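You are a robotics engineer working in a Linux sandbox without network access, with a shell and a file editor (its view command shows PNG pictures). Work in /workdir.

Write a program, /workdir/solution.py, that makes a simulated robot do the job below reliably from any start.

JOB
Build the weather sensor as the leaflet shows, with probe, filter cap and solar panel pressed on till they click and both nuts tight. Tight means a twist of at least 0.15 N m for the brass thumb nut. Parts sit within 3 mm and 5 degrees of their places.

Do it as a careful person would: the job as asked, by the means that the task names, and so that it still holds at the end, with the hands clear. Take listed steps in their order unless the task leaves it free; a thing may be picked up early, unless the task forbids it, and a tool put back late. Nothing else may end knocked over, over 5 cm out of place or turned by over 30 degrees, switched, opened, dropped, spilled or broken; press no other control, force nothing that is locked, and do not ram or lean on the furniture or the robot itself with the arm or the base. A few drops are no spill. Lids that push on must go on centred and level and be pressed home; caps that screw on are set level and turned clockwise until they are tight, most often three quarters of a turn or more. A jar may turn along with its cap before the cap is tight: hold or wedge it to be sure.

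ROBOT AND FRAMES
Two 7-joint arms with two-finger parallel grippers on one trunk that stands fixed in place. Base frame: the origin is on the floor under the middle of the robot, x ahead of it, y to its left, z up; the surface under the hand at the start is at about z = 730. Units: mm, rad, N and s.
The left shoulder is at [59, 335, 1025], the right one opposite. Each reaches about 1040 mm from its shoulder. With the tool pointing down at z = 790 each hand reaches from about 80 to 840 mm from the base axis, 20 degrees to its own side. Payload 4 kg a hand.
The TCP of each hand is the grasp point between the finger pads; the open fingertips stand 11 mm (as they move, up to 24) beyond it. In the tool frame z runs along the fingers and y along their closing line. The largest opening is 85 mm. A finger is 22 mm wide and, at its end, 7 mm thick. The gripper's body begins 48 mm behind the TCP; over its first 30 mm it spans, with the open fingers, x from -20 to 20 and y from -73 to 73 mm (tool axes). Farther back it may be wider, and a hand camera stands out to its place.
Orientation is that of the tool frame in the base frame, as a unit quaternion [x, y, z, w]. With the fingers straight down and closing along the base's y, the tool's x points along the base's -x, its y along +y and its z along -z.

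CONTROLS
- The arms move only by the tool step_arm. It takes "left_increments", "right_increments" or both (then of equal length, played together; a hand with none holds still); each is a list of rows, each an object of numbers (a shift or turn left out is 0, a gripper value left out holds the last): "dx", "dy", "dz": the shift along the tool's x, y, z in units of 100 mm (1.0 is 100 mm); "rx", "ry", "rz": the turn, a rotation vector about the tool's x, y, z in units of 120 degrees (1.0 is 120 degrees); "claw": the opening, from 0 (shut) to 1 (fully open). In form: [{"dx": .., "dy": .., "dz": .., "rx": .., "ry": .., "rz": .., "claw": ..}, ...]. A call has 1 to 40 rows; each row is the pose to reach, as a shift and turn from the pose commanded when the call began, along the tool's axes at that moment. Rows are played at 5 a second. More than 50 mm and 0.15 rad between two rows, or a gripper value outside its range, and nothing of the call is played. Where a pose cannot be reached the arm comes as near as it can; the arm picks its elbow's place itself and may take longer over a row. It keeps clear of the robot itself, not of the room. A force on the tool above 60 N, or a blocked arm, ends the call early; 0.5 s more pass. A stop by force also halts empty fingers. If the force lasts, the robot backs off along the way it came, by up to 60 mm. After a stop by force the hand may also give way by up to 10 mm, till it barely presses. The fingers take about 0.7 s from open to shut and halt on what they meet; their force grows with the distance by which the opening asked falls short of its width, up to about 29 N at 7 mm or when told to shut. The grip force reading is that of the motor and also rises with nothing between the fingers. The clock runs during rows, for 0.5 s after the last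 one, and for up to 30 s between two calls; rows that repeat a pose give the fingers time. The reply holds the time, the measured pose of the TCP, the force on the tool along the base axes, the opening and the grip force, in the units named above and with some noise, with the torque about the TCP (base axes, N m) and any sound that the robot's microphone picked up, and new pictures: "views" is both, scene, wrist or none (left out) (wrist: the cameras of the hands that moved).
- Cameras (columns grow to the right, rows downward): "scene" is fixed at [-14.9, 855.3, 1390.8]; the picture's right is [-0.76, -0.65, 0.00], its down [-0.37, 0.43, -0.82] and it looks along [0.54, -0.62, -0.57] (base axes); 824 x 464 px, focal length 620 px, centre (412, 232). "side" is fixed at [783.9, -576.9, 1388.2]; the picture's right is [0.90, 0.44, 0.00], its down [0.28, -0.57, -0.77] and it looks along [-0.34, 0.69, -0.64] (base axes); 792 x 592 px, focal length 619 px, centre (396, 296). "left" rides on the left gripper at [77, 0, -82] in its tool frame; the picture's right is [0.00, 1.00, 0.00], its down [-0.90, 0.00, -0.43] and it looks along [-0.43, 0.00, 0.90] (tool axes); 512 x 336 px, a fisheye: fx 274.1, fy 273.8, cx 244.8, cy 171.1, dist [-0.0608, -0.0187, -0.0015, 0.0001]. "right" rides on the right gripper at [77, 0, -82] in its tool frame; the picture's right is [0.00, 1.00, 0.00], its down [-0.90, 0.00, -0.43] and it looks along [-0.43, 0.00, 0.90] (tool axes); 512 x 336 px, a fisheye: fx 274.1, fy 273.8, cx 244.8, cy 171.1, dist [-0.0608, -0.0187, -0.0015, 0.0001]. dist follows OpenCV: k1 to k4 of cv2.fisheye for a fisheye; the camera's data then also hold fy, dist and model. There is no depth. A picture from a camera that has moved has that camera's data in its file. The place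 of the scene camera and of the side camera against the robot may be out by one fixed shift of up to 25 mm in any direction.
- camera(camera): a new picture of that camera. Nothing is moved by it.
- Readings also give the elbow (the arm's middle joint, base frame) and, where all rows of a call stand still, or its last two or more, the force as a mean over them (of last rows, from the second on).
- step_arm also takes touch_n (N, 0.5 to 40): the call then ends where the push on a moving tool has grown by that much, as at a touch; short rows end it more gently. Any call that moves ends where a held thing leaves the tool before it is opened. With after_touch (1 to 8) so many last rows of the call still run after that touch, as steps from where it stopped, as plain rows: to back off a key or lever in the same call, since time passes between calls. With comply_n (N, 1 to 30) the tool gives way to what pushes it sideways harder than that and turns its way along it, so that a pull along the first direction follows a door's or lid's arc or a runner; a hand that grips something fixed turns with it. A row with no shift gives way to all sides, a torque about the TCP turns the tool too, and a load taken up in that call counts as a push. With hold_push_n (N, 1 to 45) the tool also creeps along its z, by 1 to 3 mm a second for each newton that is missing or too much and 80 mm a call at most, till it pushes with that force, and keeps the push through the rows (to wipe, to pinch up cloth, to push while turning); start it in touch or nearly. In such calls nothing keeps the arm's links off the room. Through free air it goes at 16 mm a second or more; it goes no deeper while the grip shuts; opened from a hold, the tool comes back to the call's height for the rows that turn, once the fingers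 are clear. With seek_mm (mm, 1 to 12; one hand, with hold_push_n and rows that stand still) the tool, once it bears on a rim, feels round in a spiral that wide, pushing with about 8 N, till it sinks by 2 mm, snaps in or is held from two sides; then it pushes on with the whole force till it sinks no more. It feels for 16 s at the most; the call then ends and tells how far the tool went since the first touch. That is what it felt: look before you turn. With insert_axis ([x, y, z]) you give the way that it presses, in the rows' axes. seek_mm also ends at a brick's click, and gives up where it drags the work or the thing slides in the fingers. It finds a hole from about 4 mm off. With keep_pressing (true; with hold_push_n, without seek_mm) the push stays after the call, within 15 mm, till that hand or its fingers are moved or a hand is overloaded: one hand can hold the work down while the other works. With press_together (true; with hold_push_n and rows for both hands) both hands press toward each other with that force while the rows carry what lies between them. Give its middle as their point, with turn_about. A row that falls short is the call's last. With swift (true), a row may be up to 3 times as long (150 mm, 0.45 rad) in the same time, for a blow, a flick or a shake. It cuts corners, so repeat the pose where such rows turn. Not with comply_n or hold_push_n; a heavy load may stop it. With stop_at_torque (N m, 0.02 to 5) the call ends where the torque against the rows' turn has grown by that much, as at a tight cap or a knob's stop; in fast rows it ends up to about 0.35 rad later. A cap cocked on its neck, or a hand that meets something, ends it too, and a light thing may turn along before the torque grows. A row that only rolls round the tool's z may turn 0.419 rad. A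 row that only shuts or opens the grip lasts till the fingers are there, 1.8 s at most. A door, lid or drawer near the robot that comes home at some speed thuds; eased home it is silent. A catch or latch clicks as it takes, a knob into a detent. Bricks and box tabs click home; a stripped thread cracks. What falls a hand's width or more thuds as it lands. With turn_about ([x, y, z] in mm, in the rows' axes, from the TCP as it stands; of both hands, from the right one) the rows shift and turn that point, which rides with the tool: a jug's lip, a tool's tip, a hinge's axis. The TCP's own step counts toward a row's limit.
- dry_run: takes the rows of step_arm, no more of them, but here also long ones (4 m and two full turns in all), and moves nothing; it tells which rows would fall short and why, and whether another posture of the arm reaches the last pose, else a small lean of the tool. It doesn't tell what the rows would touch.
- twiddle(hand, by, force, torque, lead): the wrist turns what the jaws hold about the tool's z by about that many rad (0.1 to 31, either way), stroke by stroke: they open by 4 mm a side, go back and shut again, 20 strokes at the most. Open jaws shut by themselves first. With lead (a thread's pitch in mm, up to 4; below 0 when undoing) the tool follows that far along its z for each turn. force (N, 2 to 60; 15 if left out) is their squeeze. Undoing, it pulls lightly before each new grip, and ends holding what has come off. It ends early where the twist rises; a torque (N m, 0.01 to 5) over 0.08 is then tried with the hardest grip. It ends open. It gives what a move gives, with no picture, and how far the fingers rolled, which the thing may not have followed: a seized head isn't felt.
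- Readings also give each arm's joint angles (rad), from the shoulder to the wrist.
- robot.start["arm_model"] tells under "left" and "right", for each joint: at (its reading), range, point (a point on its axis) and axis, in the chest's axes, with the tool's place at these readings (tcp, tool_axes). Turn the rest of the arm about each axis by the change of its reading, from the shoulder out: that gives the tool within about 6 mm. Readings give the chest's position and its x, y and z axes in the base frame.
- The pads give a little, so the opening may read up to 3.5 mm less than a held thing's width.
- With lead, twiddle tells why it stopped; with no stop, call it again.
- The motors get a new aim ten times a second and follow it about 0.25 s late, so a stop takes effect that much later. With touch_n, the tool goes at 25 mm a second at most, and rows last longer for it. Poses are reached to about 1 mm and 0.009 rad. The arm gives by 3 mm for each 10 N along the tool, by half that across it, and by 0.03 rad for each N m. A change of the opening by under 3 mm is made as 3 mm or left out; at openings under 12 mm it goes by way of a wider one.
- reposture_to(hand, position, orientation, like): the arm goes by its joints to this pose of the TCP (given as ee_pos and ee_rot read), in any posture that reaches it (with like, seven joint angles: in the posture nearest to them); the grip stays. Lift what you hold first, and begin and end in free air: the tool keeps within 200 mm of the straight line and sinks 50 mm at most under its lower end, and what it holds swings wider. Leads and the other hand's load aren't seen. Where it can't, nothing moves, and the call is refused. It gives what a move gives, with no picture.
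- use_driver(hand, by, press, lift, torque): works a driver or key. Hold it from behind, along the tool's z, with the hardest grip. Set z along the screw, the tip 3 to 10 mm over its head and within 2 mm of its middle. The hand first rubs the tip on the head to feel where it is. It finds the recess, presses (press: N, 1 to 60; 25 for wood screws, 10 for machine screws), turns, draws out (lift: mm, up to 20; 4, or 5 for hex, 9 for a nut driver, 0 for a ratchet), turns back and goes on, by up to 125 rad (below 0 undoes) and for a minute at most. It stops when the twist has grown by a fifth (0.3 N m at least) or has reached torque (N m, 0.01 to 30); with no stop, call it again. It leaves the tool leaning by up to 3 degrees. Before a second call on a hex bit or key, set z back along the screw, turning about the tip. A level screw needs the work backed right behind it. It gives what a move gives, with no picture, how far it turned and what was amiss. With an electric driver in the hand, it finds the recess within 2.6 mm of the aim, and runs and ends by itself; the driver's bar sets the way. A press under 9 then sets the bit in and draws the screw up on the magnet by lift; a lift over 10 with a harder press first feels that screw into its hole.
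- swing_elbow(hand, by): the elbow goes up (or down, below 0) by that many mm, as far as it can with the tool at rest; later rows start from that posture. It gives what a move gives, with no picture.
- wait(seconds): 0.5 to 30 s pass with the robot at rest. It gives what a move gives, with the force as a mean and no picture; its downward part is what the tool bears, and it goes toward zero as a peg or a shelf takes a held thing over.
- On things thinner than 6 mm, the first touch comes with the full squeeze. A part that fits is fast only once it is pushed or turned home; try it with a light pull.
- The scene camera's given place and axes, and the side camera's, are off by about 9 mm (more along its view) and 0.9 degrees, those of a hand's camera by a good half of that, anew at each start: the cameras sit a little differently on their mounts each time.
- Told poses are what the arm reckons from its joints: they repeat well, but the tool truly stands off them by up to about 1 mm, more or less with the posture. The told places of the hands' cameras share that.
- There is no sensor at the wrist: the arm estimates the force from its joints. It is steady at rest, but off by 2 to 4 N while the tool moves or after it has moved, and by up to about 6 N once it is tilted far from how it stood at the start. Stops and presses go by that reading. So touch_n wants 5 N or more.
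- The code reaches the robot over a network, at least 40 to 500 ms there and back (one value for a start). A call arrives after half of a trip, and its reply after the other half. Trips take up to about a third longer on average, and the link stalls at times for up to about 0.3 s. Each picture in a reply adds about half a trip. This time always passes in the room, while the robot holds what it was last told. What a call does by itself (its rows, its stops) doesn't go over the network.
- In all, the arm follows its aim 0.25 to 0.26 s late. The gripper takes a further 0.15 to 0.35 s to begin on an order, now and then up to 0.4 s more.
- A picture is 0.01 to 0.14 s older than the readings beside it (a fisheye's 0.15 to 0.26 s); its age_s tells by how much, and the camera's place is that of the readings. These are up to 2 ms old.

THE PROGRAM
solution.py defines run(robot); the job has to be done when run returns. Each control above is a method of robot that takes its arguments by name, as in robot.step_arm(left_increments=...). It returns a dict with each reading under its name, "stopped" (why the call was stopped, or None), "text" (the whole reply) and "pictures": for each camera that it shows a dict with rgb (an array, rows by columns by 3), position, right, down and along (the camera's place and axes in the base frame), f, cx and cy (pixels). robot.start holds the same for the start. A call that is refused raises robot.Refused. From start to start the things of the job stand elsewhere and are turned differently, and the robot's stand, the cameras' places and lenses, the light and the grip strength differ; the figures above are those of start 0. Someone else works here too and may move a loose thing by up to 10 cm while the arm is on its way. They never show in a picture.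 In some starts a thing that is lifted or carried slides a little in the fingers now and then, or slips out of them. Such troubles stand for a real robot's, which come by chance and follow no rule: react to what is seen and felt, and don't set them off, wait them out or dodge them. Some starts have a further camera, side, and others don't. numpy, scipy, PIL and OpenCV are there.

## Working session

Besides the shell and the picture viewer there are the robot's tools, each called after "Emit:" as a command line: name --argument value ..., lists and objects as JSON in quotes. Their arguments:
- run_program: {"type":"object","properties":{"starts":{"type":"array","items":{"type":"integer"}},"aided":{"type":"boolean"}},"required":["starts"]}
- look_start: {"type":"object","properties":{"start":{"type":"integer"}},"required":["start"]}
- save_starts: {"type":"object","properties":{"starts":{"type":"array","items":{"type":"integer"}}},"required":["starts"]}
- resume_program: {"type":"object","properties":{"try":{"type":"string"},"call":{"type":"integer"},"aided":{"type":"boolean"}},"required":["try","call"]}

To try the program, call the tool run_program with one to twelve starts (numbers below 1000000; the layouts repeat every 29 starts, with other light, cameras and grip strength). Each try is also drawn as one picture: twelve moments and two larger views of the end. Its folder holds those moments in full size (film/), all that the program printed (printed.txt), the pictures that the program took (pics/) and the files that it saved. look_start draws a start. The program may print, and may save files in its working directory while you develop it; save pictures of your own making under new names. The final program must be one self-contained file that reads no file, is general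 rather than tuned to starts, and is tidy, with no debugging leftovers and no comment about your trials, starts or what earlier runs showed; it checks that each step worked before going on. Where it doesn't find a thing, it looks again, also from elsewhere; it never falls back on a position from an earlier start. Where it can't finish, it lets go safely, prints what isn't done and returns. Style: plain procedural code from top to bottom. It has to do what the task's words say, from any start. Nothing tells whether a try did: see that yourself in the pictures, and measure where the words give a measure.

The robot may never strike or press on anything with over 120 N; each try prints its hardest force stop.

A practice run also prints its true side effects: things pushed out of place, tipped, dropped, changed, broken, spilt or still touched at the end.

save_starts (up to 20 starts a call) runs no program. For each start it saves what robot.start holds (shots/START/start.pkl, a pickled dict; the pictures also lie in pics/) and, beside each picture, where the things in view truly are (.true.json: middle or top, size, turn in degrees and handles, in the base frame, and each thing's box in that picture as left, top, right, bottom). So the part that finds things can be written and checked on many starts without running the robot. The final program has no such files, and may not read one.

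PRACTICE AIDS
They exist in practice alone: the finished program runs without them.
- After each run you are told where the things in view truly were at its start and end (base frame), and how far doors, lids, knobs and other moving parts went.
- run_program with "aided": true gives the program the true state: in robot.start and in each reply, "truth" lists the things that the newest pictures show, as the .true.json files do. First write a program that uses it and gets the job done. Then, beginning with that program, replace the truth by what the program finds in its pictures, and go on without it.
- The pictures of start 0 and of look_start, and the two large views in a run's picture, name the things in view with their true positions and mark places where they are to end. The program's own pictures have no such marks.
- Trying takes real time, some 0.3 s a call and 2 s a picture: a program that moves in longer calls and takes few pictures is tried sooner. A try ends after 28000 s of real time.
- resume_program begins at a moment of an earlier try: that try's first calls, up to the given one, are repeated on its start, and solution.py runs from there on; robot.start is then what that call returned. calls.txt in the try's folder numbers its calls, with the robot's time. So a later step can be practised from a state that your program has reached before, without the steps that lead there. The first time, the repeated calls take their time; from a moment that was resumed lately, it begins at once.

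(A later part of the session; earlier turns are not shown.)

```bash
cd /workdir && cat src/40_finding.py src/50_motion.py
```

```text
# ---------------------------------------------------------------- finding the parts

PITCH = 2.0
SQUARES = ("foot", "roof", "plate")
LOOSE = [6, 6, 3, 0.3, 0.3, 0.3]
STANDING = [10, 10, 0.05, 0.0005, 0.0005, 0.3]
SURE, DOUBTFUL = 0.5, 0.3
# Parts with faint edges count as seen with less support than the others.
FAINT = {"probe": 0.22, "panel": 0.22}
NEARBY = [shift(x, y) @ turn("z", yaw) for yaw in (0, -3, 3) for x, y in ((0, 0), (-3, -3), (-3, 3), (3, -3), (3, 3))]
# The width of the spot of colour that gives a small part away, and the heights over the board to seek it at.
SPOTS = {"panel": (36, (3, 20)), "nut": (20, (1, 11)), "cap": (16, (1, 11)), "probe": (10, (1, 8, 27, 38)),
         "spacer": (12, (1, 11))}


def grid(centre, size, pitch=PITCH):
    spans = [c + np.arange(-s / 2, s / 2, pitch) for c, s in zip(centre[:2], np.broadcast_to(size, 2))]
    return np.dstack(np.meshgrid(*spans, [centre[2]], indexing="ij"))


def ground(parts, points):
    """The height of the highest surface, of the table or of one of the parts, at each point's x and y."""
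    flat = points.reshape(-1, 3)[:, :2]
    heights = np.full(len(flat), TABLE_Z)
    for part in parts:
        near = norm(flat - middle(part)[:2], axis=1) < SHAPES[part["kind"]]["radius"] + 5
        planes = moved_planes(part["pose"], SHAPES[part["kind"]]["planes"]) + [0, 0, 1e-9, 0]
        crossing = (planes[..., 3:] - planes[..., :2] @ flat[near].T) / planes[..., 2:3]
        top = np.where(planes[..., 2:3] > 0, crossing, np.inf).min(1)
        bottom = np.where(planes[..., 2:3] < 0, crossing, -np.inf).max(1)
        heights[near] = np.maximum(heights[near], np.where(top > bottom, top, 0).max(0))
    return heights.reshape(points.shape[:-1])


def clearance(parts, points):
    """How far each point is from the nearest of the parts; the board doesn't count."""
    gaps = np.full(len(points), 40.0)
    for part in parts:
        form = SHAPES[part["kind"]]
        near = (norm(points - middle(part), axis=1) < form["radius"] + 40) & (part["kind"] != "board")
        gaps[near] = np.minimum(gaps[near], outside(moved_planes(part["pose"], form["planes"]), points[near]))
    return gaps


def colours_at(view, pixels):
    return read(view["colours"], pixels)


def edges_at(view, pixels):
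    """Cosine and sine of twice an edge's direction, scaled by how clear the edge is."""
    by_x, by_y = np.gradient(read(view["soft"], pixels), axis=(0, 1))
    faint = 7 * norm(np.gradient(pixels, axis=0), axis=2, keepdims=True)
    strength = (by_x ** 2 + by_y ** 2).sum(2, keepdims=True)
    return np.dstack([(by_y ** 2 - by_x ** 2).sum(2), -2 * (by_x * by_y).sum(2)]) / (strength + faint ** 2)


def overhead(job, views, area, parts, reader):
    """Blend what reader takes from each view into a map of a level area; near views count most."""
    coarse = area[2::5, 2::5]
    total, weights = 0, 0.02
    for view in views:
        seen = in_sight(job, view, coarse.reshape(-1, 3), parts).reshape(coarse.shape[:2])
        seen = cv2.resize(cv2.erode(seen.astype(np.float32), None), area.shape[1::-1])
        local = carry(inv(camera(job, view)), area).astype(np.float32)
        weight = (seen * (250 / norm(local, axis=2)) ** 4)[..., None]
        total, weights = total + weight * reader(view, project(view, local)), weights + weight
    return total / weights


def peaks(scores, apart, count):
    """Indices (layer, row, column) of the highest scores that lie some mm apart."""
    best = scores.max(0)
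    rows, columns = np.indices(best.shape)
    for _ in range(count):
        row, column = np.unravel_index(best.argmax(), best.shape)
        yield scores[:, row, column].argmax(), row, column
        best = np.where(np.hypot(rows - row, columns - column) * PITCH < apart, -1, best)


def find_board(job, views):
    area = grid((650, 50, BOARD_Z), (900, 1700))
    blue = overhead(job, views, area, [], colours_at)[..., COLOURS.index("blue")]
    scores = cv2.blur(np.minimum(blue, 0.3), (BOARD_SIZE[::-1] / PITCH).astype(int))
    _, row, column = next(peaks(cv2.GaussianBlur(scores, (0, 0), 4)[None], 0, 1))
    return dict(kind="board", pose=shift(*area[row, column, :2], TABLE_Z))


def nearest_views(job, views, point, others, count=4):
    around = point + 8 * np.vstack([np.eye(3), -np.eye(3)[:2]])
    showing = [view for view in views if in_sight(job, view, around, others).mean() > 0.5]
    return sorted(showing, key=lambda view: norm(camera(job, view)[:3, 3] - point))[:count]


def square_guesses(job, views, kind, area, others):
    """Groups of poses, one group for each place where the pictures show the outline of a square part."""
    edge_map = cv2.GaussianBlur(overhead(job, views, area + UP, others, edges_at), (0, 0), 1.5)
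    outline = SHAPES[kind]["edges"][SHAPES[kind]["edges"][:, 2] == 0]
    yaws, scores = range(0, 90, 5), []
    for yaw in yaws:
        cells = (carry(turn("z", yaw), outline[:, :3]) / PITCH).round().astype(int) + 45
        x, y, _ = carry(turn("z", yaw), outline[:, 3:]).T
        kernels = np.zeros((2, 91, 91))
        kernels[:, cells[:, 0], cells[:, 1]] = x * x - y * y, 2 * x * y
        scores.append(sum(cv2.filter2D(edge_map[..., i], -1, kernels[i], borderType=0) for i in (0, 1)))
    for layer, row, column in peaks(np.array(scores), 50, 7):
        yield [frame(area[row, column]) @ turn("z", yaws[layer] + quarter) for quarter in (0, 90)]


@functools.cache
def attitudes(kind):
    """The ways that a small part may stand, lean or lie."""
    spins = (0, 90) if kind in ("probe", "panel") else (0,)
    tilts = {"panel": (0, 25, 50, 90, 180), "probe": (0, 70, 90, 110), "spacer": (0, 30, 60, 90),
             "cap": (0, 30, 60, 90, 120, 180), "nut": (0, 25, 50, 90, 130, 155, 180)}[kind]
    step = 10 if kind == "panel" else 20
    return [[turn("z", yaw) @ turn("y", tilt) @ turn("z", spin) @ frame(-SHAPES[kind]["middle"])
             for yaw in range(0, 360 if tilt % 180 else spins[-1] + 1, step) for spin in spins] for tilt in tilts]


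def resting_guesses(job, views, kind, at, others):
    """The poses, resting on what lies near a spot, in which a small part's edges best match the pictures'."""
    form = SHAPES[kind]
    area = grid(at, 160, 1.0)
    heights = cv2.erode(ground(others, area).astype(np.float32), None, iterations=2)
    blur = max(1.0, form["radius"] / 18)
    maps = [cv2.GaussianBlur(edges_at(view, project(view, carry(inv(camera(job, view)), area))), (0, 0), blur)
            for view in views]
    places = grid(at, 44 if kind in ("probe", "panel") else 20, 2 * blur).reshape(-1, 3)
    guesses = []
    for turns in attitudes(kind):
        tried = []
        for pose in turns:
            hull = carry(pose, form["hull"][::3])
            under = read(heights, (places[:, None] + hull - area[0, 0])[..., 1::-1]) - hull[:, 2]
            places[:, 2] = under.max(1)
            matches, count = 0, 20
            for view, edge_map in zip(views, maps):
                eye = camera(job, view)[:3, 3]
                edges = visible_edges(job, view, dict(kind=kind, pose=frame(at) @ pose), [])[::2]
                if len(edges):
                    rays = places[:, None] + carry(pose, edges[:, :3]) - eye
                    cells = eye + rays * (at[2] - eye[2]) / rays[..., 2:] - area[0, 0]
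                    along = edges[:, 3:] @ pose[:3, :3].T
                    x, y, _ = unit(along - along[:, 2:] * (at - eye) / (at - eye)[2]).T
                    matches += (read(edge_map, cells[..., 1::-1]) * np.c_[x * x - y * y, 2 * x * y]).sum((1, 2))
                    count += len(edges)
            tried.append((np.max(matches) / count, frame(places[np.argmax(matches)]) @ pose))
        guesses += sorted(tried, key=lambda guess: -guess[0])[:2]
    return [pose for _, pose in sorted(guesses, key=lambda guess: -guess[0])[:5]]


def spot_guesses(job, views, kind, area, others):
    """Groups of poses, one group for each spot that has the size and the colour of a small part."""
    width, heights = SPOTS[kind]
    bare_board = cv2.erode((abs(ground(others, area) - BOARD_Z) < 1).astype(np.float32), None, iterations=4)
    scores = []
    for height in heights:
        dark, blue, brass = overhead(job, views, area + height * UP, others, colours_at).transpose(2, 0, 1)
        patch = brass if kind in ("nut", "cap") else np.maximum(dark, bare_board * (1 + dark - blue - brass) / 2)
        if kind == "probe" and height < 5:
            patch = blue
        inner, outer = (cv2.GaussianBlur(patch ** 2, (0, 0), width * share / PITCH) for share in (0.25, 0.9))
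        scores.append(inner - 1.2 * outer)
    for layer, row, column in peaks(np.array(scores), width + 4, 5 + 180 // width):
        at = area[row, column] + heights[layer] * UP
        near = nearest_views(job, views, at, others, 3)
        if near and scores[layer][row, column] > 0.06 and clearance(others, at[None])[0] > 3:
            yield resting_guesses(job, near, kind, at, others)


def hue(job, views, part, others):
    """The share of a part's surface that has its colour, in the view where it glints least."""
    skin = SHAPES[part["kind"]]["skin"]
    if skin is None:
        return 1.0
    points, shares = carry(part["pose"], skin[:, :3]), []
    for view in views:
        colours = colours_at(view, project(view, carry(inv(camera(job, view)), points))[None])[0]
        seen = colours[np.arange(len(skin)), skin[:, 3].astype(int)][in_sight(job, view, points, others)]
        shares.append(seen.sum() / max(len(seen), len(skin) / 2))
    return max(shares, default=0.0)


def score(job, views, part, others):
    faint = 1.2 if part["kind"] in ("probe", "panel") else 1
    return faint * support(job, views, part, others) * ramp(hue(job, views, part, others), 0.2, 0.7)


def dark_end_open(job, views, cap, others):
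    """The cap as it is, or turned over, whichever has the dark end as the open one."""
    vote = 0
    for view, (end, sign) in itertools.product(views, ((cap, 1), (turned_over(cap), -1))):
        points = carry(end["pose"], [(x, y, -0.3) for x in (-3.5, 0, 3.5) for y in (-3.5, 0, 3.5)])
        facing = max(0, -0.2 - end["pose"][:3, 2] @ unit(camera(job, view)[:3, 3] - points[4]))
        dark, _, brass = colours_at(view, project(view, carry(inv(camera(job, view)), points))[None])[0].T
        vote += sign * facing * (2 * dark - brass)[in_sight(job, view, points, others)].sum()
    return cap if vote >= 0 else turned_over(cap)


def settle(job, views, part, others):
    """Fit a part freely; if it seems to stand flat, fit it so. The result has a score."""
    part = fit(job, views, part, others, LOOSE, (6, 4, 3, 2, 2) if part["kind"] in SQUARES else (3, 3, 2, 2, 1.5))
    if part["kind"] == "cap":
        part = dark_end_open(job, views, part, others)
    hull = carry(part["pose"], SHAPES[part["kind"]]["hull"])
    gaps = hull[:, 2] - ground(others, hull)
    footprint = cv2.convexHull(hull[gaps < max(2.5, gaps.min() + 0.1), :2].astype(np.float32))
    at_rest = cv2.pointPolygonTest(footprint, middle(part)[:2], True) > -2 and hull[:, 2].min() > TABLE_Z - 3
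    part["score"] = score(job, views, part, others) * (1 if at_rest or part["kind"] in SQUARES else 0.75)
    over = turn("x", 0 if part["pose"][2, 2] > 0 else 180)
    centre = SHAPES[part["kind"]]["middle"]
    level = min((TABLE_Z, BOARD_Z, ground(others, middle(part))), key=lambda z: abs(z + centre[2] - middle(part)[2]))
    if abs(part["pose"][2, 2]) > 0.93 and abs(level + centre[2] - middle(part)[2]) < 5:
        flat = shift(*middle(part)[:2], level + centre[2]) @ turn("z", heading(part["pose"])) @ over @ frame(-centre)
        flat = fit(job, views, dict(part, pose=flat), others, STANDING, (3, 2, 1.5))
        flat["score"] = 1.1 * score(job, views, flat, others)
        part = max(part, flat, key=lambda fitted: fitted["score"])
    return part


def find(job, views, wanted, area, others):
    """Parts of the wanted kinds and counts, as far as the views show them in a level area."""
    found = []
    for kind, count in wanted.items():
        known = others + found
        best = []
        for poses in (square_guesses if kind in SQUARES else spot_guesses)(job, views, kind, area, known):
            near = nearest_views(job, views, poses[0][:3, 3] + 12 * UP, known)
            part = max((settle(job, near, dict(kind=kind, pose=pose), known) for pose in poses), key=lambda p: p["score"])
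            best = sorted(best + [part], key=lambda p: -p["score"])
            best = [p for i, p in enumerate(best) if clearance(known + best[:i], middle(p)[None])[0] > 3]
            if sum(p["score"] > SURE for p in best) >= count:
                break
        found += [part for part in best[:count] if part["score"] > DOUBTFUL]
    return found


# ---------------------------------------------------------------- the arms

HANDS = {"left": 1, "right": -1}
OTHER = {"left": "right", "right": "left"}
UPPER_ARM, FOREARM, WRIST_TO_TCP = 420.8, 314.4, 309.5
TRAVEL_Z = TABLE_Z + 185
GIVE = 0.3


def shoulder(job, hand):
    points = np.array(job["start"]["arm_model"][hand]["point"])
    return np.r_[points[0, :2], points[1, 2]] + job["start"]["chest position"]


def arm_frame(job, hand, at, pointing):
    """With the elbow up: the first six joint angles, and the tool's axes where the seventh is zero."""
    wrist = at - WRIST_TO_TCP * pointing - shoulder(job, hand)
    span, bearing = norm(wrist), math.atan2(wrist[1], wrist[0])
    bend = math.acos(max(-1, min(1, (span ** 2 - UPPER_ARM ** 2 - FOREARM ** 2) / (2 * UPPER_ARM * FOREARM))))
    dip = math.acos(wrist[2] / span) - math.atan2(FOREARM * math.sin(bend), UPPER_ARM + FOREARM * math.cos(bend))
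    forearm = turn("z", math.degrees(bearing)) @ turn("y", math.degrees(dip + bend))
    x, y, z = pointing @ forearm[:3, :3]
    twist, flex = math.atan(y / (x + 1e-12)), math.copysign(math.atan2(math.hypot(x, y), z), x)
    axes = forearm @ turn("z", math.degrees(twist)) @ turn("y", math.degrees(flex)) @ turn("z", 180)
    return [-HANDS[hand] * bearing, dip, 0.0, bend, HANDS[hand] * twist, flex], axes


def posture(job, hand, tool):
    joints, axes = arm_frame(job, hand, tool[:3, 3], tool[:3, 2])
    return np.array(joints + [HANDS[hand] * math.radians(heading(axes.T @ tool))])


def stance(job, hand, at, roll, pointing=-UP):
    """The tool pose at a point with the seventh joint at roll, leaning outward as far as the reach asks."""
    at = np.array(at, float)
    outward = unit((at - shoulder(job, hand)) * [1, 1, 0])
    for lean in np.arange(0, 1.2, 0.01):
        joints, axes = arm_frame(job, hand, at, unit(pointing + lean * outward))
        if joints[3] >= 0.55:
            break
    return frame(at) @ axes @ turn("z", HANDS[hand] * math.degrees(roll))


def rest_place(job, hand):
    return shoulder(job, hand) + [320, 110 * HANDS[hand], -10]


def strain(job, hand, tool):
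    """How awkward a tool pose is for an arm; infinite where it is out of reach or too near the resting hand."""
    _, _, _, bend, twist, flex, roll = posture(job, hand, tool)
    apart = norm((carry(tool, np.outer([0, -150, -310], UP)) - rest_place(job, OTHER[hand]))[:, :2], axis=1).min()
    if not (0.42 < bend < 2.4 and abs(flex) < 1.9 and abs(roll) < 2.6 and apart > 230):
        return math.inf
    return 8 * max(0, 0.7 - bend) + 2 * max(0, abs(roll) - 1.8) + 0.1 * abs(roll) + abs(twist) + 8 * max(0, 0.3 - abs(flex))


def tool_pose(job, hand):
    reply = job["reply"]
    return frame(reply[hand + "_ee_pos"], Rotation.from_quat(reply[hand + "_ee_rot"]).as_matrix())


def play(job, hand, poses, opening=None, **options):
    """Send the tool through poses, one row each; keep track of the pose that is commanded, and of clicks."""
    rows = []
    for pose in poses:
        step = to_step(inv(job["aim"][hand]) @ pose) / np.repeat([100, math.radians(120)], 3)
        rows.append(dict(zip(("dx", "dy", "dz", "rx", "ry", "rz"), step.tolist())))
    if opening is not None:
        rows[0]["claw"] = float(np.clip(opening / 85, 0, 1))
    reply = job["reply"] = job["robot"].step_arm(**{hand + "_increments": rows}, **options)
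    job["clicked"] |= bool(re.search(r"heard:.*(snap|click)", reply["text"]))
    reached = tool_pose(job, hand)
    off = to_step(inv(poses[-1]) @ reached)
    if reply["stopped"] and "on the row's line" in reply["text"]:
        line = between(job["aim"][hand], poses[-1], 0.1)
        reached = min(line, key=lambda pose: norm(pose[:3, 3] - reached[:3, 3]))
    elif "hold_push_n" in options and not reply["stopped"]:
        reached = reached @ shift(z=GIVE * reply[hand + "_force"][2])
    elif not (reply["stopped"] or norm(off[:3]) > 2.5 or norm(off[3:]) > 0.02 or "out of reach" in reply["text"]):
        reached = poses[-1]
    job["aim"][hand] = reached
    return reply


def between(start, end, pace):
    """Poses along a straight line, the end included, that are no further apart than a row may be."""
    step = to_step(inv(start) @ end)
    count = max(1, math.ceil(norm(step[:3]) / pace), math.ceil(norm(step[3:]) / 0.145))
    return [start @ from_step(step * (i + 1) / count) for i in range(count)]


def move(job, hand, goal, pace=35.0, rest=0, **options):
    """Move in a straight line, by pace mm a row, and stand still for some rows."""
    pace = max(pace, norm(goal[:3, 3] - job["aim"][hand][:3, 3]) / (39 - rest))
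    return play(job, hand, between(job["aim"][hand], goal, pace) + [goal] * rest, **options)


def unhindered(reply):
    if reply["stopped"]:
        raise RuntimeError(f"a move was stopped: {reply['stopped']}")
    return reply


def rise(job, hand, by, **options):
    return unhindered(move(job, hand, shift(z=by) @ job["aim"][hand], pace=20, **options))


def roll_by(job, hand, degrees, up=0.0, **options):
    """Turn the tool about its own axis, after a first row that gives the fingers their time."""
    shares = np.linspace(0, 1, 1 + math.ceil(abs(degrees) / 22 + abs(up) / 50))
    return play(job, hand, [shift(z=up * s) @ job["aim"][hand] @ turn("z", degrees * s) for s in shares], **options)


def lower(job, hand, goal, heights, force):
    """Go straight down through some heights over goal till the tool touches; tell whether it did."""
    reply = play(job, hand, [shift(z=height) @ goal for height in heights], touch_n=force)
    if reply["stopped"] and "as much as was asked" in reply["text"]:
        return True
    unhindered(reply)
    return False


def move_exactly(job, hand, goal):
    """Move to a pose close by, and correct the aim by what the arm misses it."""
    for _ in range(3):
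        unhindered(move(job, hand, goal @ inv(tool_pose(job, hand)) @ job["aim"][hand], pace=15, rest=1))
        off = to_step(inv(goal) @ tool_pose(job, hand))
        if norm(off[:2]) < 0.2 and abs(off[5]) < 0.006:
            break


def reposture(job, hand, goal):
    job["reply"] = job["robot"].reposture_to(
        hand=hand, position=goal[:3, 3].tolist(), orientation=Rotation.from_matrix(goal[:3, :3]).as_quat().tolist(),
        like=posture(job, hand, goal).tolist())
    job["aim"][hand] = tool_pose(job, hand) if job["reply"]["stopped"] else goal
    return job["reply"]


def aloft(job, hand, tool):
    """A tool pose raised clear of everything on the table, and drawn in if the reach asks for that."""
    wrist = carry(tool, -WRIST_TO_TCP * UP) - shoulder(job, hand)
    height = max(wrist[2], TRAVEL_Z + WRIST_TO_TCP - shoulder(job, hand)[2])
    drawn_in = min(1, math.sqrt(720 ** 2 - height ** 2) / norm(wrist[:2]))
    return frame(np.r_[wrist[:2] * drawn_in, height] - wrist) @ tool


def travel(job, hand, goal, **options):
    """Go up, across by the joints, and down to goal."""
    raised, over_goal = aloft(job, hand, job["aim"][hand]), aloft(job, hand, goal)
    if raised[2, 3] > job["aim"][hand][2, 3] + 10:
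        unhindered(move(job, hand, raised))
    try:
        if norm(to_step(inv(raised) @ over_goal) * np.repeat([1, 100], 3)) > 5:
            unhindered(reposture(job, hand, over_goal))
    except job["robot"].Refused:
        halfway = (raised[:3, 3] + over_goal[:3, 3] + rest_place(job, hand)) / 3
        unhindered(reposture(job, hand, stance(job, hand, halfway, posture(job, hand, goal)[6] / 2)))
        unhindered(reposture(job, hand, over_goal))
    return unhindered(move(job, hand, goal, **options))


def park(job, hand):
    """Take a hand out of the way, unless it is there."""
    if norm(job["aim"][hand][:3, 3] - rest_place(job, hand)) > 10:
        travel(job, hand, stance(job, hand, rest_place(job, hand), 0.8))
```

```bash
cd /workdir && cat src/60_planning.py src/70_looking.py
```

```text
# ---------------------------------------------------------------- choosing how to hold a part

ROUND = ("probe", "cap", "spacer", "nut")
HOVER = 55.0
ROD_REACH = 688.0
KEYED = ("foot", "probe", "plate", "roof", "panel")
# The width between the fingers when they close along the part's y and along its x, and how low on it they reach.
HOLDS = {"foot": (17.5, 20.7, 12.5), "plate": (61, 45, 14.5), "roof": (34.7, 22.7, 15), "panel": (70, 40, 11),
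         "probe": (16, 16, 15), "cap": (16, 16, 5), "spacer": (12.5, 12.5, 9), "nut": (22.8, 22.8, 7)}


def spread(hold):
    """The opening with which the fingers come down around a part."""
    return min(85, round(hold["width"] + (12 if hold["width"] < 30 else 14)))


@functools.cache
def holds(kind):
    """The ways to hold a part. Grip is the tool's pose in the part's axes; lean is about the closing line."""
    top, found = 2 * SHAPES[kind]["middle"][2], []
    deep = HOLDS[kind][2]
    leans, lows, sideways = (10, 20, 30, 40), (deep,), (0,)
    if kind in ROUND:
        leans = (10, 20, 30, 38, 52, 60, 90) + ((120, 128, 142, 150) if kind in ("nut", "cap") else ())
        lows, sideways = (deep, max(deep + 3, 11), 1.5), (0, -3, 3, -6, 6)
    if kind == "panel":
        leans, lows, sideways = (15, 30, 38, 52, 60, 70, 80, 90, 120), (deep, 3), (0, -8, 8)
    band = np.arange(*{"nut": (4, 14), "probe": (10, 32)}.get(kind, (0, top)), 0.5)
    for lean, low, side in itertools.product((0, *leans, *np.negative(leans)), lows, sideways):
        above = low + 11 * abs(math.sin(math.radians(lean)))
        tip = shift(side, 0, above if abs(lean) <= 90 else top - above) @ turn("y", 180 + lean)
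        on_pad = carry(inv(tip), np.outer(band, UP))
        covered = 0.5 * ((on_pad[:, 2] < 0) & (abs(on_pad[:, 0]) < 11)).sum()
        cost = abs(lean) / 15 + abs(side) / 3 + (low != deep) + max(0, 8 - covered)
        for yaw in range(0, 360, 15 if kind in ROUND else 90) if covered > 2.5 else ():
            width, askew = HOLDS[kind][yaw % 180 != 0], kind == "probe" and yaw % 180 != 0
            found.append(dict(grip=turn("z", yaw) @ tip @ shift(z=-fingertip(width)), width=width, cost=cost + 2 * askew, yaw=yaw,
                              lean=lean, square=lean == 0 and side == 0 and low >= deep))
    return sorted(found, key=lambda hold: hold["cost"])


def scene(job, without=None):
    """The board and all the parts whose places are known."""
    parts = [job["board"], job["foot"]] + job["loose"]
    return [member for part in parts if part is not without for member in members(part)]


def relief(job, without):
    """Maps of the height of all that a hand must keep off, widened by nothing, by a little and by more."""
    board = job["board"]["pose"][:3, 3]
    area = grid(board, (900, 1400), 1.0)
    behind = np.clip(area[..., 0] - board[0] - BOARD_SIZE[0] / 2, 0, 110)
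    heights = (TABLE_Z + 3 * behind * (area[..., 1] > board[1] - 215)).astype(np.float32)
    for part in scene(job, without):
        cells = np.maximum(carry(part["pose"], SHAPES[part["kind"]]["hull"]) - area[0, 0], 12).astype(int)
        window = tuple(slice(low - 12, high + 12) for low, high in zip(cells.min(0)[:2], cells.max(0)))
        heights[window] = np.maximum(heights[window], ground([part], area[window]))
    discs = [cv2.getStructuringElement(cv2.MORPH_ELLIPSE, (size, size)) for size in (3, 7, 17)]
    return area[0, 0], np.dstack([cv2.dilate(heights, disc) for disc in discs])


def crowding(heights, points):
    """How closely the things of a relief stand around the points; infinite where they would touch."""
    corner, maps = heights
    cells = np.clip((points - corner)[:, :2].round().astype(int), 0, np.array(maps.shape[:2]) - 1)
    touches = (maps[cells[:, 0], cells[:, 1]] > points[:, 2:] - 0.1).any(0)
    return math.inf if touches[0] else 3 * touches[1] + 1.5 * touches[2]


def effort(job, heights, hand, hold, pose, rise):
    """The cost of bringing a hand down from rise mm above to hold a part at a pose."""
    tool = pose @ hold["grip"]
    cost = strain(job, hand, tool)
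    if cost < math.inf:
        cost = max(cost, strain(job, hand, shift(z=rise) @ tool)) + crowding(heights, carry(tool, hand_points(spread(hold))))
    return cost


def levelled(part):
    """A round part's pose, spun so that its y axis is level; a spacer's with either end on top."""
    pose, kind = part["pose"], part["kind"]
    if kind in ROUND and abs(pose[2, 2]) < 0.995:
        pose = pose @ turn("z", math.degrees(math.atan2(pose[2, 1], pose[2, 0])))
    ends = [pose, turned_over(dict(part, pose=pose))["pose"]] if kind == "spacer" else [pose]
    return [end for end in ends if kind != "spacer" or end[2, 2] > -0.3]


def free_spots(job, heights, part):
    """Places on the board, in easy reach of the building hand, where a part can be set down and taken again."""
    radius = norm(SHAPES[part["kind"]]["hull"][:, :2], axis=1).max()
    corner, maps = heights
    to_edge = cv2.distanceTransform((abs(maps[..., 0] - BOARD_Z) < 2).astype(np.uint8), cv2.DIST_L2, 5)[::5, ::5]
    to_thing = cv2.distanceTransform((maps[..., 0] < BOARD_Z + 2).astype(np.uint8), cv2.DIST_L2, 5)[::5, ::5]
    places = corner[:2] + 5 * np.dstack(np.indices(to_edge.shape))
    reach = norm(places - shoulder(job, job["builder"])[:2], axis=2)
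    way = norm(places - middle(part)[:2], axis=2)
    if part["kind"] == "foot":
        scores = -way - 3 * np.maximum(0, reach + ROD_X - ROD_REACH + 5)
    else:
        to_foot = norm(places - middle(job["foot"])[:2], axis=2)
        scores = 3 * np.minimum(to_thing, max(60, radius + 12)) + np.minimum(to_foot, 190)
        scores -= 0.3 * way + 3 * np.maximum(0, reach - 670)
    scores = np.where(to_edge > max(0.9 * radius, 35), scores + 1000, -1)
    return [places[row, column] for _, row, column in peaks(scores[None], 24, 4) if scores[row, column] > 0]


def handiness(job, kind, pose):
    """The cost of how a part is turned for the next grip: keyed ones by the wrist's roll, lying ones top inward."""
    outward = unit((pose[:3, 3] - shoulder(job, job["builder"])) * [1, 1, 0])
    if pose[2, 2] < 0.5:
        return 5 * (1 + pose[:3, 2] @ outward)
    return 0.5 * (1 - abs(pose[:3, 0] @ outward)) if kind in KEYED else 0


def ways_to_pick(job, heights, part, purpose):
    """The easiest ways to take hold of a part that also allow what is to be done with it. Mishaps shuffle them."""
    picks, chance = [], np.random.default_rng(job["mishaps"])
    for hold, pose in itertools.product(holds(part["kind"]), levelled(part)):
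        fits = {"seat": hold["square"], "stand": abs(hold["lean"]) <= 60, "lie": abs(hold["lean"]) > 45}[purpose]
        tool = pose @ hold["grip"]
        if fits and abs(tool[2, 1]) < 0.22 + 0.05 * job["mishaps"] and tool[2, 2] < -0.45 and len(picks) < 200:
            for hand in [job["builder"]] if purpose == "seat" else HANDS:
                cost = hold["cost"] + 8 * abs(tool[2, 1]) + effort(job, heights, hand, hold, pose, HOVER)
                cost += max(0, job["mishaps"] - 1) * chance.random()
                picks += [dict(hand=hand, hold=hold, pose=pose, cost=cost)] if cost < math.inf else []
    return sorted(picks, key=lambda pick: pick["cost"])[:60]


def plan(job, part, seat, given=None):
    """The best hand, hold and goal for a part: its seat if one grip gets it there, or else a better place to lie."""
    kind, heights = part["kind"], relief(job, part)
    yaws = [turn("z", yaw) for yaw in range(0, 360, 15)]
    turns = [turn("z", heading(part["pose"]))] if kind == "foot" else yaws[::2]
    standing = [shift(*spot, BOARD_Z) @ yaw for spot in free_spots(job, heights, part) for yaw in turns]
    tipped = turn("y", 51 if kind == "panel" else 90) @ frame(-SHAPES[kind]["middle"])
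    lying = [pose @ shift(z=-carry(tipped, SHAPES[kind]["hull"])[:, 2].min()) @ tipped for pose in standing]
    seated = [] if seat is None else [seat @ yaw for yaw in yaws[::12 if kind in KEYED else 1]]
    for purpose, goals in (("seat", seated), ("stand", standing), ("lie", lying)):
        best = dict(cost=math.inf)
        for pick in goals and ([dict(given, cost=0)] if given else ways_to_pick(job, heights, part, purpose)):
            hand, hold = pick["hand"], pick["hold"]
            for index, goal in enumerate(goals if pick["cost"] < best["cost"] else []):
                for spin in (-hold["yaw"], 180 - hold["yaw"]) if purpose == "lie" else (0,):
                    pose, above = goal @ turn("z", spin), 100 if purpose == "seat" else 50
                    cost = pick["cost"] + effort(job, heights, hand, hold, shift(z=1.5) @ pose, above)
                    if cost < best["cost"]:
                        cost += 0.3 * norm(to_step(inv(pick["pose"]) @ pose)[3:])
                        cost += 0 if purpose == "seat" else index // len(turns) + handiness(job, kind, pose)
                        best = min(best, dict(pick, cost=cost, goal=pose, purpose=purpose), key=lambda w: w["cost"])
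        if best["cost"] < math.inf:
            return dict(best, kind=kind)
    return None


# ---------------------------------------------------------------- looking around

# Points to look at, from the middle of the board, each with the roll of the wrist.
SURVEY = {"right": [(-150, -330, 2.3), (-150, -130, 2.2), (-40, -220, 1.4), (100, -270, 0.9), (130, -120, 0.1),
                    (110, -340, -0.2)],
          "left": [(-150, 420, 2.3), (-150, 240, 2.3), (-150, 60, 2.2), (20, 220, 1.2), (20, 440, 0.0), (130, 280, 0.0),
                   (130, 60, 0.2)]}


def view_of(job, hand):
    reply = job["reply"]
    return make_view(hand, reply["pictures"][hand], tool_pose(job, hand), reply[hand + "_opening"])


def look_at(job, hand, point, roll, aside=0):
    """A view of a point from well above it, with the hand kept in front of what stands behind the board."""
    at = np.r_[min(point[0], job["board"]["pose"][0, 3] + 40), point[1] + aside, TRAVEL_Z + 15]
    pointing = unit(np.r_[point[:2], BOARD_Z - 100] - at)
    park(job, OTHER[hand])
    travel(job, hand, stance(job, hand, at, roll, pointing), opening=85, views="wrist")
    return view_of(job, hand)


def survey(job, offset):
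    centre = job["board"]["pose"][:3, 3]
    return [look_at(job, hand, centre + [x + offset, y + offset, 0], roll - offset / 100)
            for hand, points in SURVEY.items() for x, y, roll in points]


def whole_area(job):
    return grid(job["board"]["pose"][:3, 3] + [-20, 20, BOARD_Z - TABLE_Z], (480, 1040))


def missing(job, kinds):
    """How many parts of each of these kinds are still needed and have no known place."""
    known = [part["kind"] for part in job["loose"] + job["foot"]["riders"]]
    counts = {kind: [step[0] for step in STEPS].count(kind) - known.count(kind) for kind in kinds}
    return {kind: count for kind, count in counts.items() if count > 0}


def foot_views(job, rolls):
    hand = job["builder"] = min(HANDS, key=lambda hand: norm(shoulder(job, hand) - middle(job["foot"])))
    park(job, OTHER[hand])
    above, views = np.r_[middle(job["foot"])[:2], BOARD_Z + 150], []
    for roll in rolls:
        travel(job, hand, stance(job, hand, above, roll), opening=85, rest=1, views="wrist")
        views.append(view_of(job, hand))
    return views


def check_foot(job, view, newest=None):
    """Follow small moves of the foot. Newest is a part that may have been built on since the last look."""
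    foot, others, tries = job["foot"], scene(job, job["foot"]), []
    for offsets, more in itertools.product((NEARBY[:1], NEARBY[1:]), ([newest], []) if newest else ([],)):
        guess = dict(foot, riders=foot["riders"] + more)
        tries.append(best_fit(job, [view], guess, others, [3, 3, 0.05, 0.0005, 0.0005, 0.05], offsets))
        if tries[-1]["score"] > 0.58:
            break
    seen = max(tries, key=lambda tried: tried["score"])
    note('foot',[view],[seen],others,'%.2f'%seen["score"],len(tries),delta(foot["pose"],seen["pose"]))
    if seen["score"] < 0.33:
        job["lost"]["foot"] = middle(foot)
        raise RuntimeError("the foot is not where it was")
    foot["pose"] = seen["pose"]


def take_stock(job):
    """Find the board, the foot and the parts, and learn from them how the cameras sit on the hands."""
    job["board"] = find_board(job, [view_of(dict(reply=job["start"]), hand) for hand in HANDS])
    for hand in HANDS:
        unhindered(reposture(job, hand, stance(job, hand, rest_place(job, hand), 2.3)))
    views, squares = [], []
    for offset in (0, 40, -20):
        views += survey(job, offset)
        job["board"] = find_board(job, views)
        calibrate(job, views, [job["board"]], (14, 14, 10, 8, 6, 4, 3, 2))
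        squares = find(job, views, dict(foot=1, roof=1, plate=3), whole_area(job), [])
        if len(squares) > 2 and squares[0]["kind"] == "foot":
            break
    else:
        raise LookupError("the foot was not found")
    calibrate(job, views, squares, (8, 6, 6, 4, 4, 3, 3, 2, 2, 2))
    job["foot"] = dict(squares[0], riders=[])
    close = foot_views(job, (-1.4, 0.1, 1.7))
    if min(best_fit(job, [view], job["foot"], [], LOOSE, NEARBY[:5])["score"] for view in close) < 0.33:
        raise RuntimeError("the foot is not where it was")
    calibrate(job, views + 2 * close, [job["foot"]] + squares[1:], (5, 4, 3, 3, 2, 2, 2))
    job["board"] = fit(job, views, job["board"], squares, STANDING)
    job["loose"] = find(job, views + close, missing(job, ("roof", "plate", *SPOTS)), whole_area(job), scene(job))
    return True


def search(job, kind, around, views):
    """Look for a part near where it was last, on the table and on the sensor. The list has it, or is empty."""
    hand = min(HANDS, key=lambda hand: norm(shoulder(job, hand) - around))
    others, found = scene(job), []
    areas = [grid(np.r_[around[:2], BOARD_Z], 440 if kind in SQUARES else 340)]
    if views:
        deck = ground(others, carry(job["foot"]["pose"], (0, 38, 0)))
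        areas.append(grid(np.r_[middle(job["foot"])[:2], deck], 260 if kind in SQUARES else 140))
    for looks, least in ((((0.2, -50), (1.7, 50)), SURE), (((-1.3, 0), (2.4, -30)), DOUBTFUL)):
        views = views + [look_at(job, hand, around, roll, aside) for roll, aside in looks]
        found = [part for area in areas for part in find(job, views, {kind: 1}, area, others) if part["score"] > least]
        note('search',kind,views,found,others,[(middle(p).round(),round(angle(p['pose'][:3,2],UP)),round(p['score'],2)) for p in found],'.')
        if found:
            break
    return sorted(found, key=lambda part: -part["score"])[:1]


def find_foot_again(job):
    """Look for the foot near where it was, by the outline of the topmost plate on it if there is one."""
    foot = job["foot"]
    top = [part for part in members(foot) if part["kind"] in SQUARES][-1]
    around, views = np.r_[job["lost"]["foot"][:2], top["pose"][2, 3]], []
    for looks in (((0.2, -50), (1.7, 50)), ((-1.3, 0), (2.4, -30))):
        views += [look_at(job, job["builder"], around, roll, aside) for roll, aside in looks]
        guesses = [dict(foot, pose=pose @ turn("z", yaw) @ inv(top["pose"]) @ foot["pose"]) for yaw in (0, 180)
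                   for poses in square_guesses(job, views, top["kind"], grid(around, 440), []) for pose in poses]
        seen = max((best_fit(job, views, fit(job, views, guess, [], STANDING), [], STANDING, NEARBY[:1])
                    for guess in [foot] + guesses), key=lambda part: part["score"])
        note('foot again',views,[seen],[],'%.2f'%seen["score"],delta(foot["pose"],seen["pose"]))
        if seen["score"] > 0.42:
            foot["pose"] = seen["pose"]
            del job["lost"]["foot"]
            check_foot(job, foot_views(job, (0.1,))[0])
            return
    raise RuntimeError("the foot was not found again")


def search_everywhere(job):
    job["surveys"] += 1
    if job["surveys"] > 5:
        raise LookupError("a part was not found")
    views = survey(job, (-20, 40, 15)[job["surveys"] % 3])
    job["loose"] = []
    job["loose"] = find(job, views, missing(job, ("roof", "plate", *SPOTS)), whole_area(job), scene(job))
    note('survey',stock(job))
```

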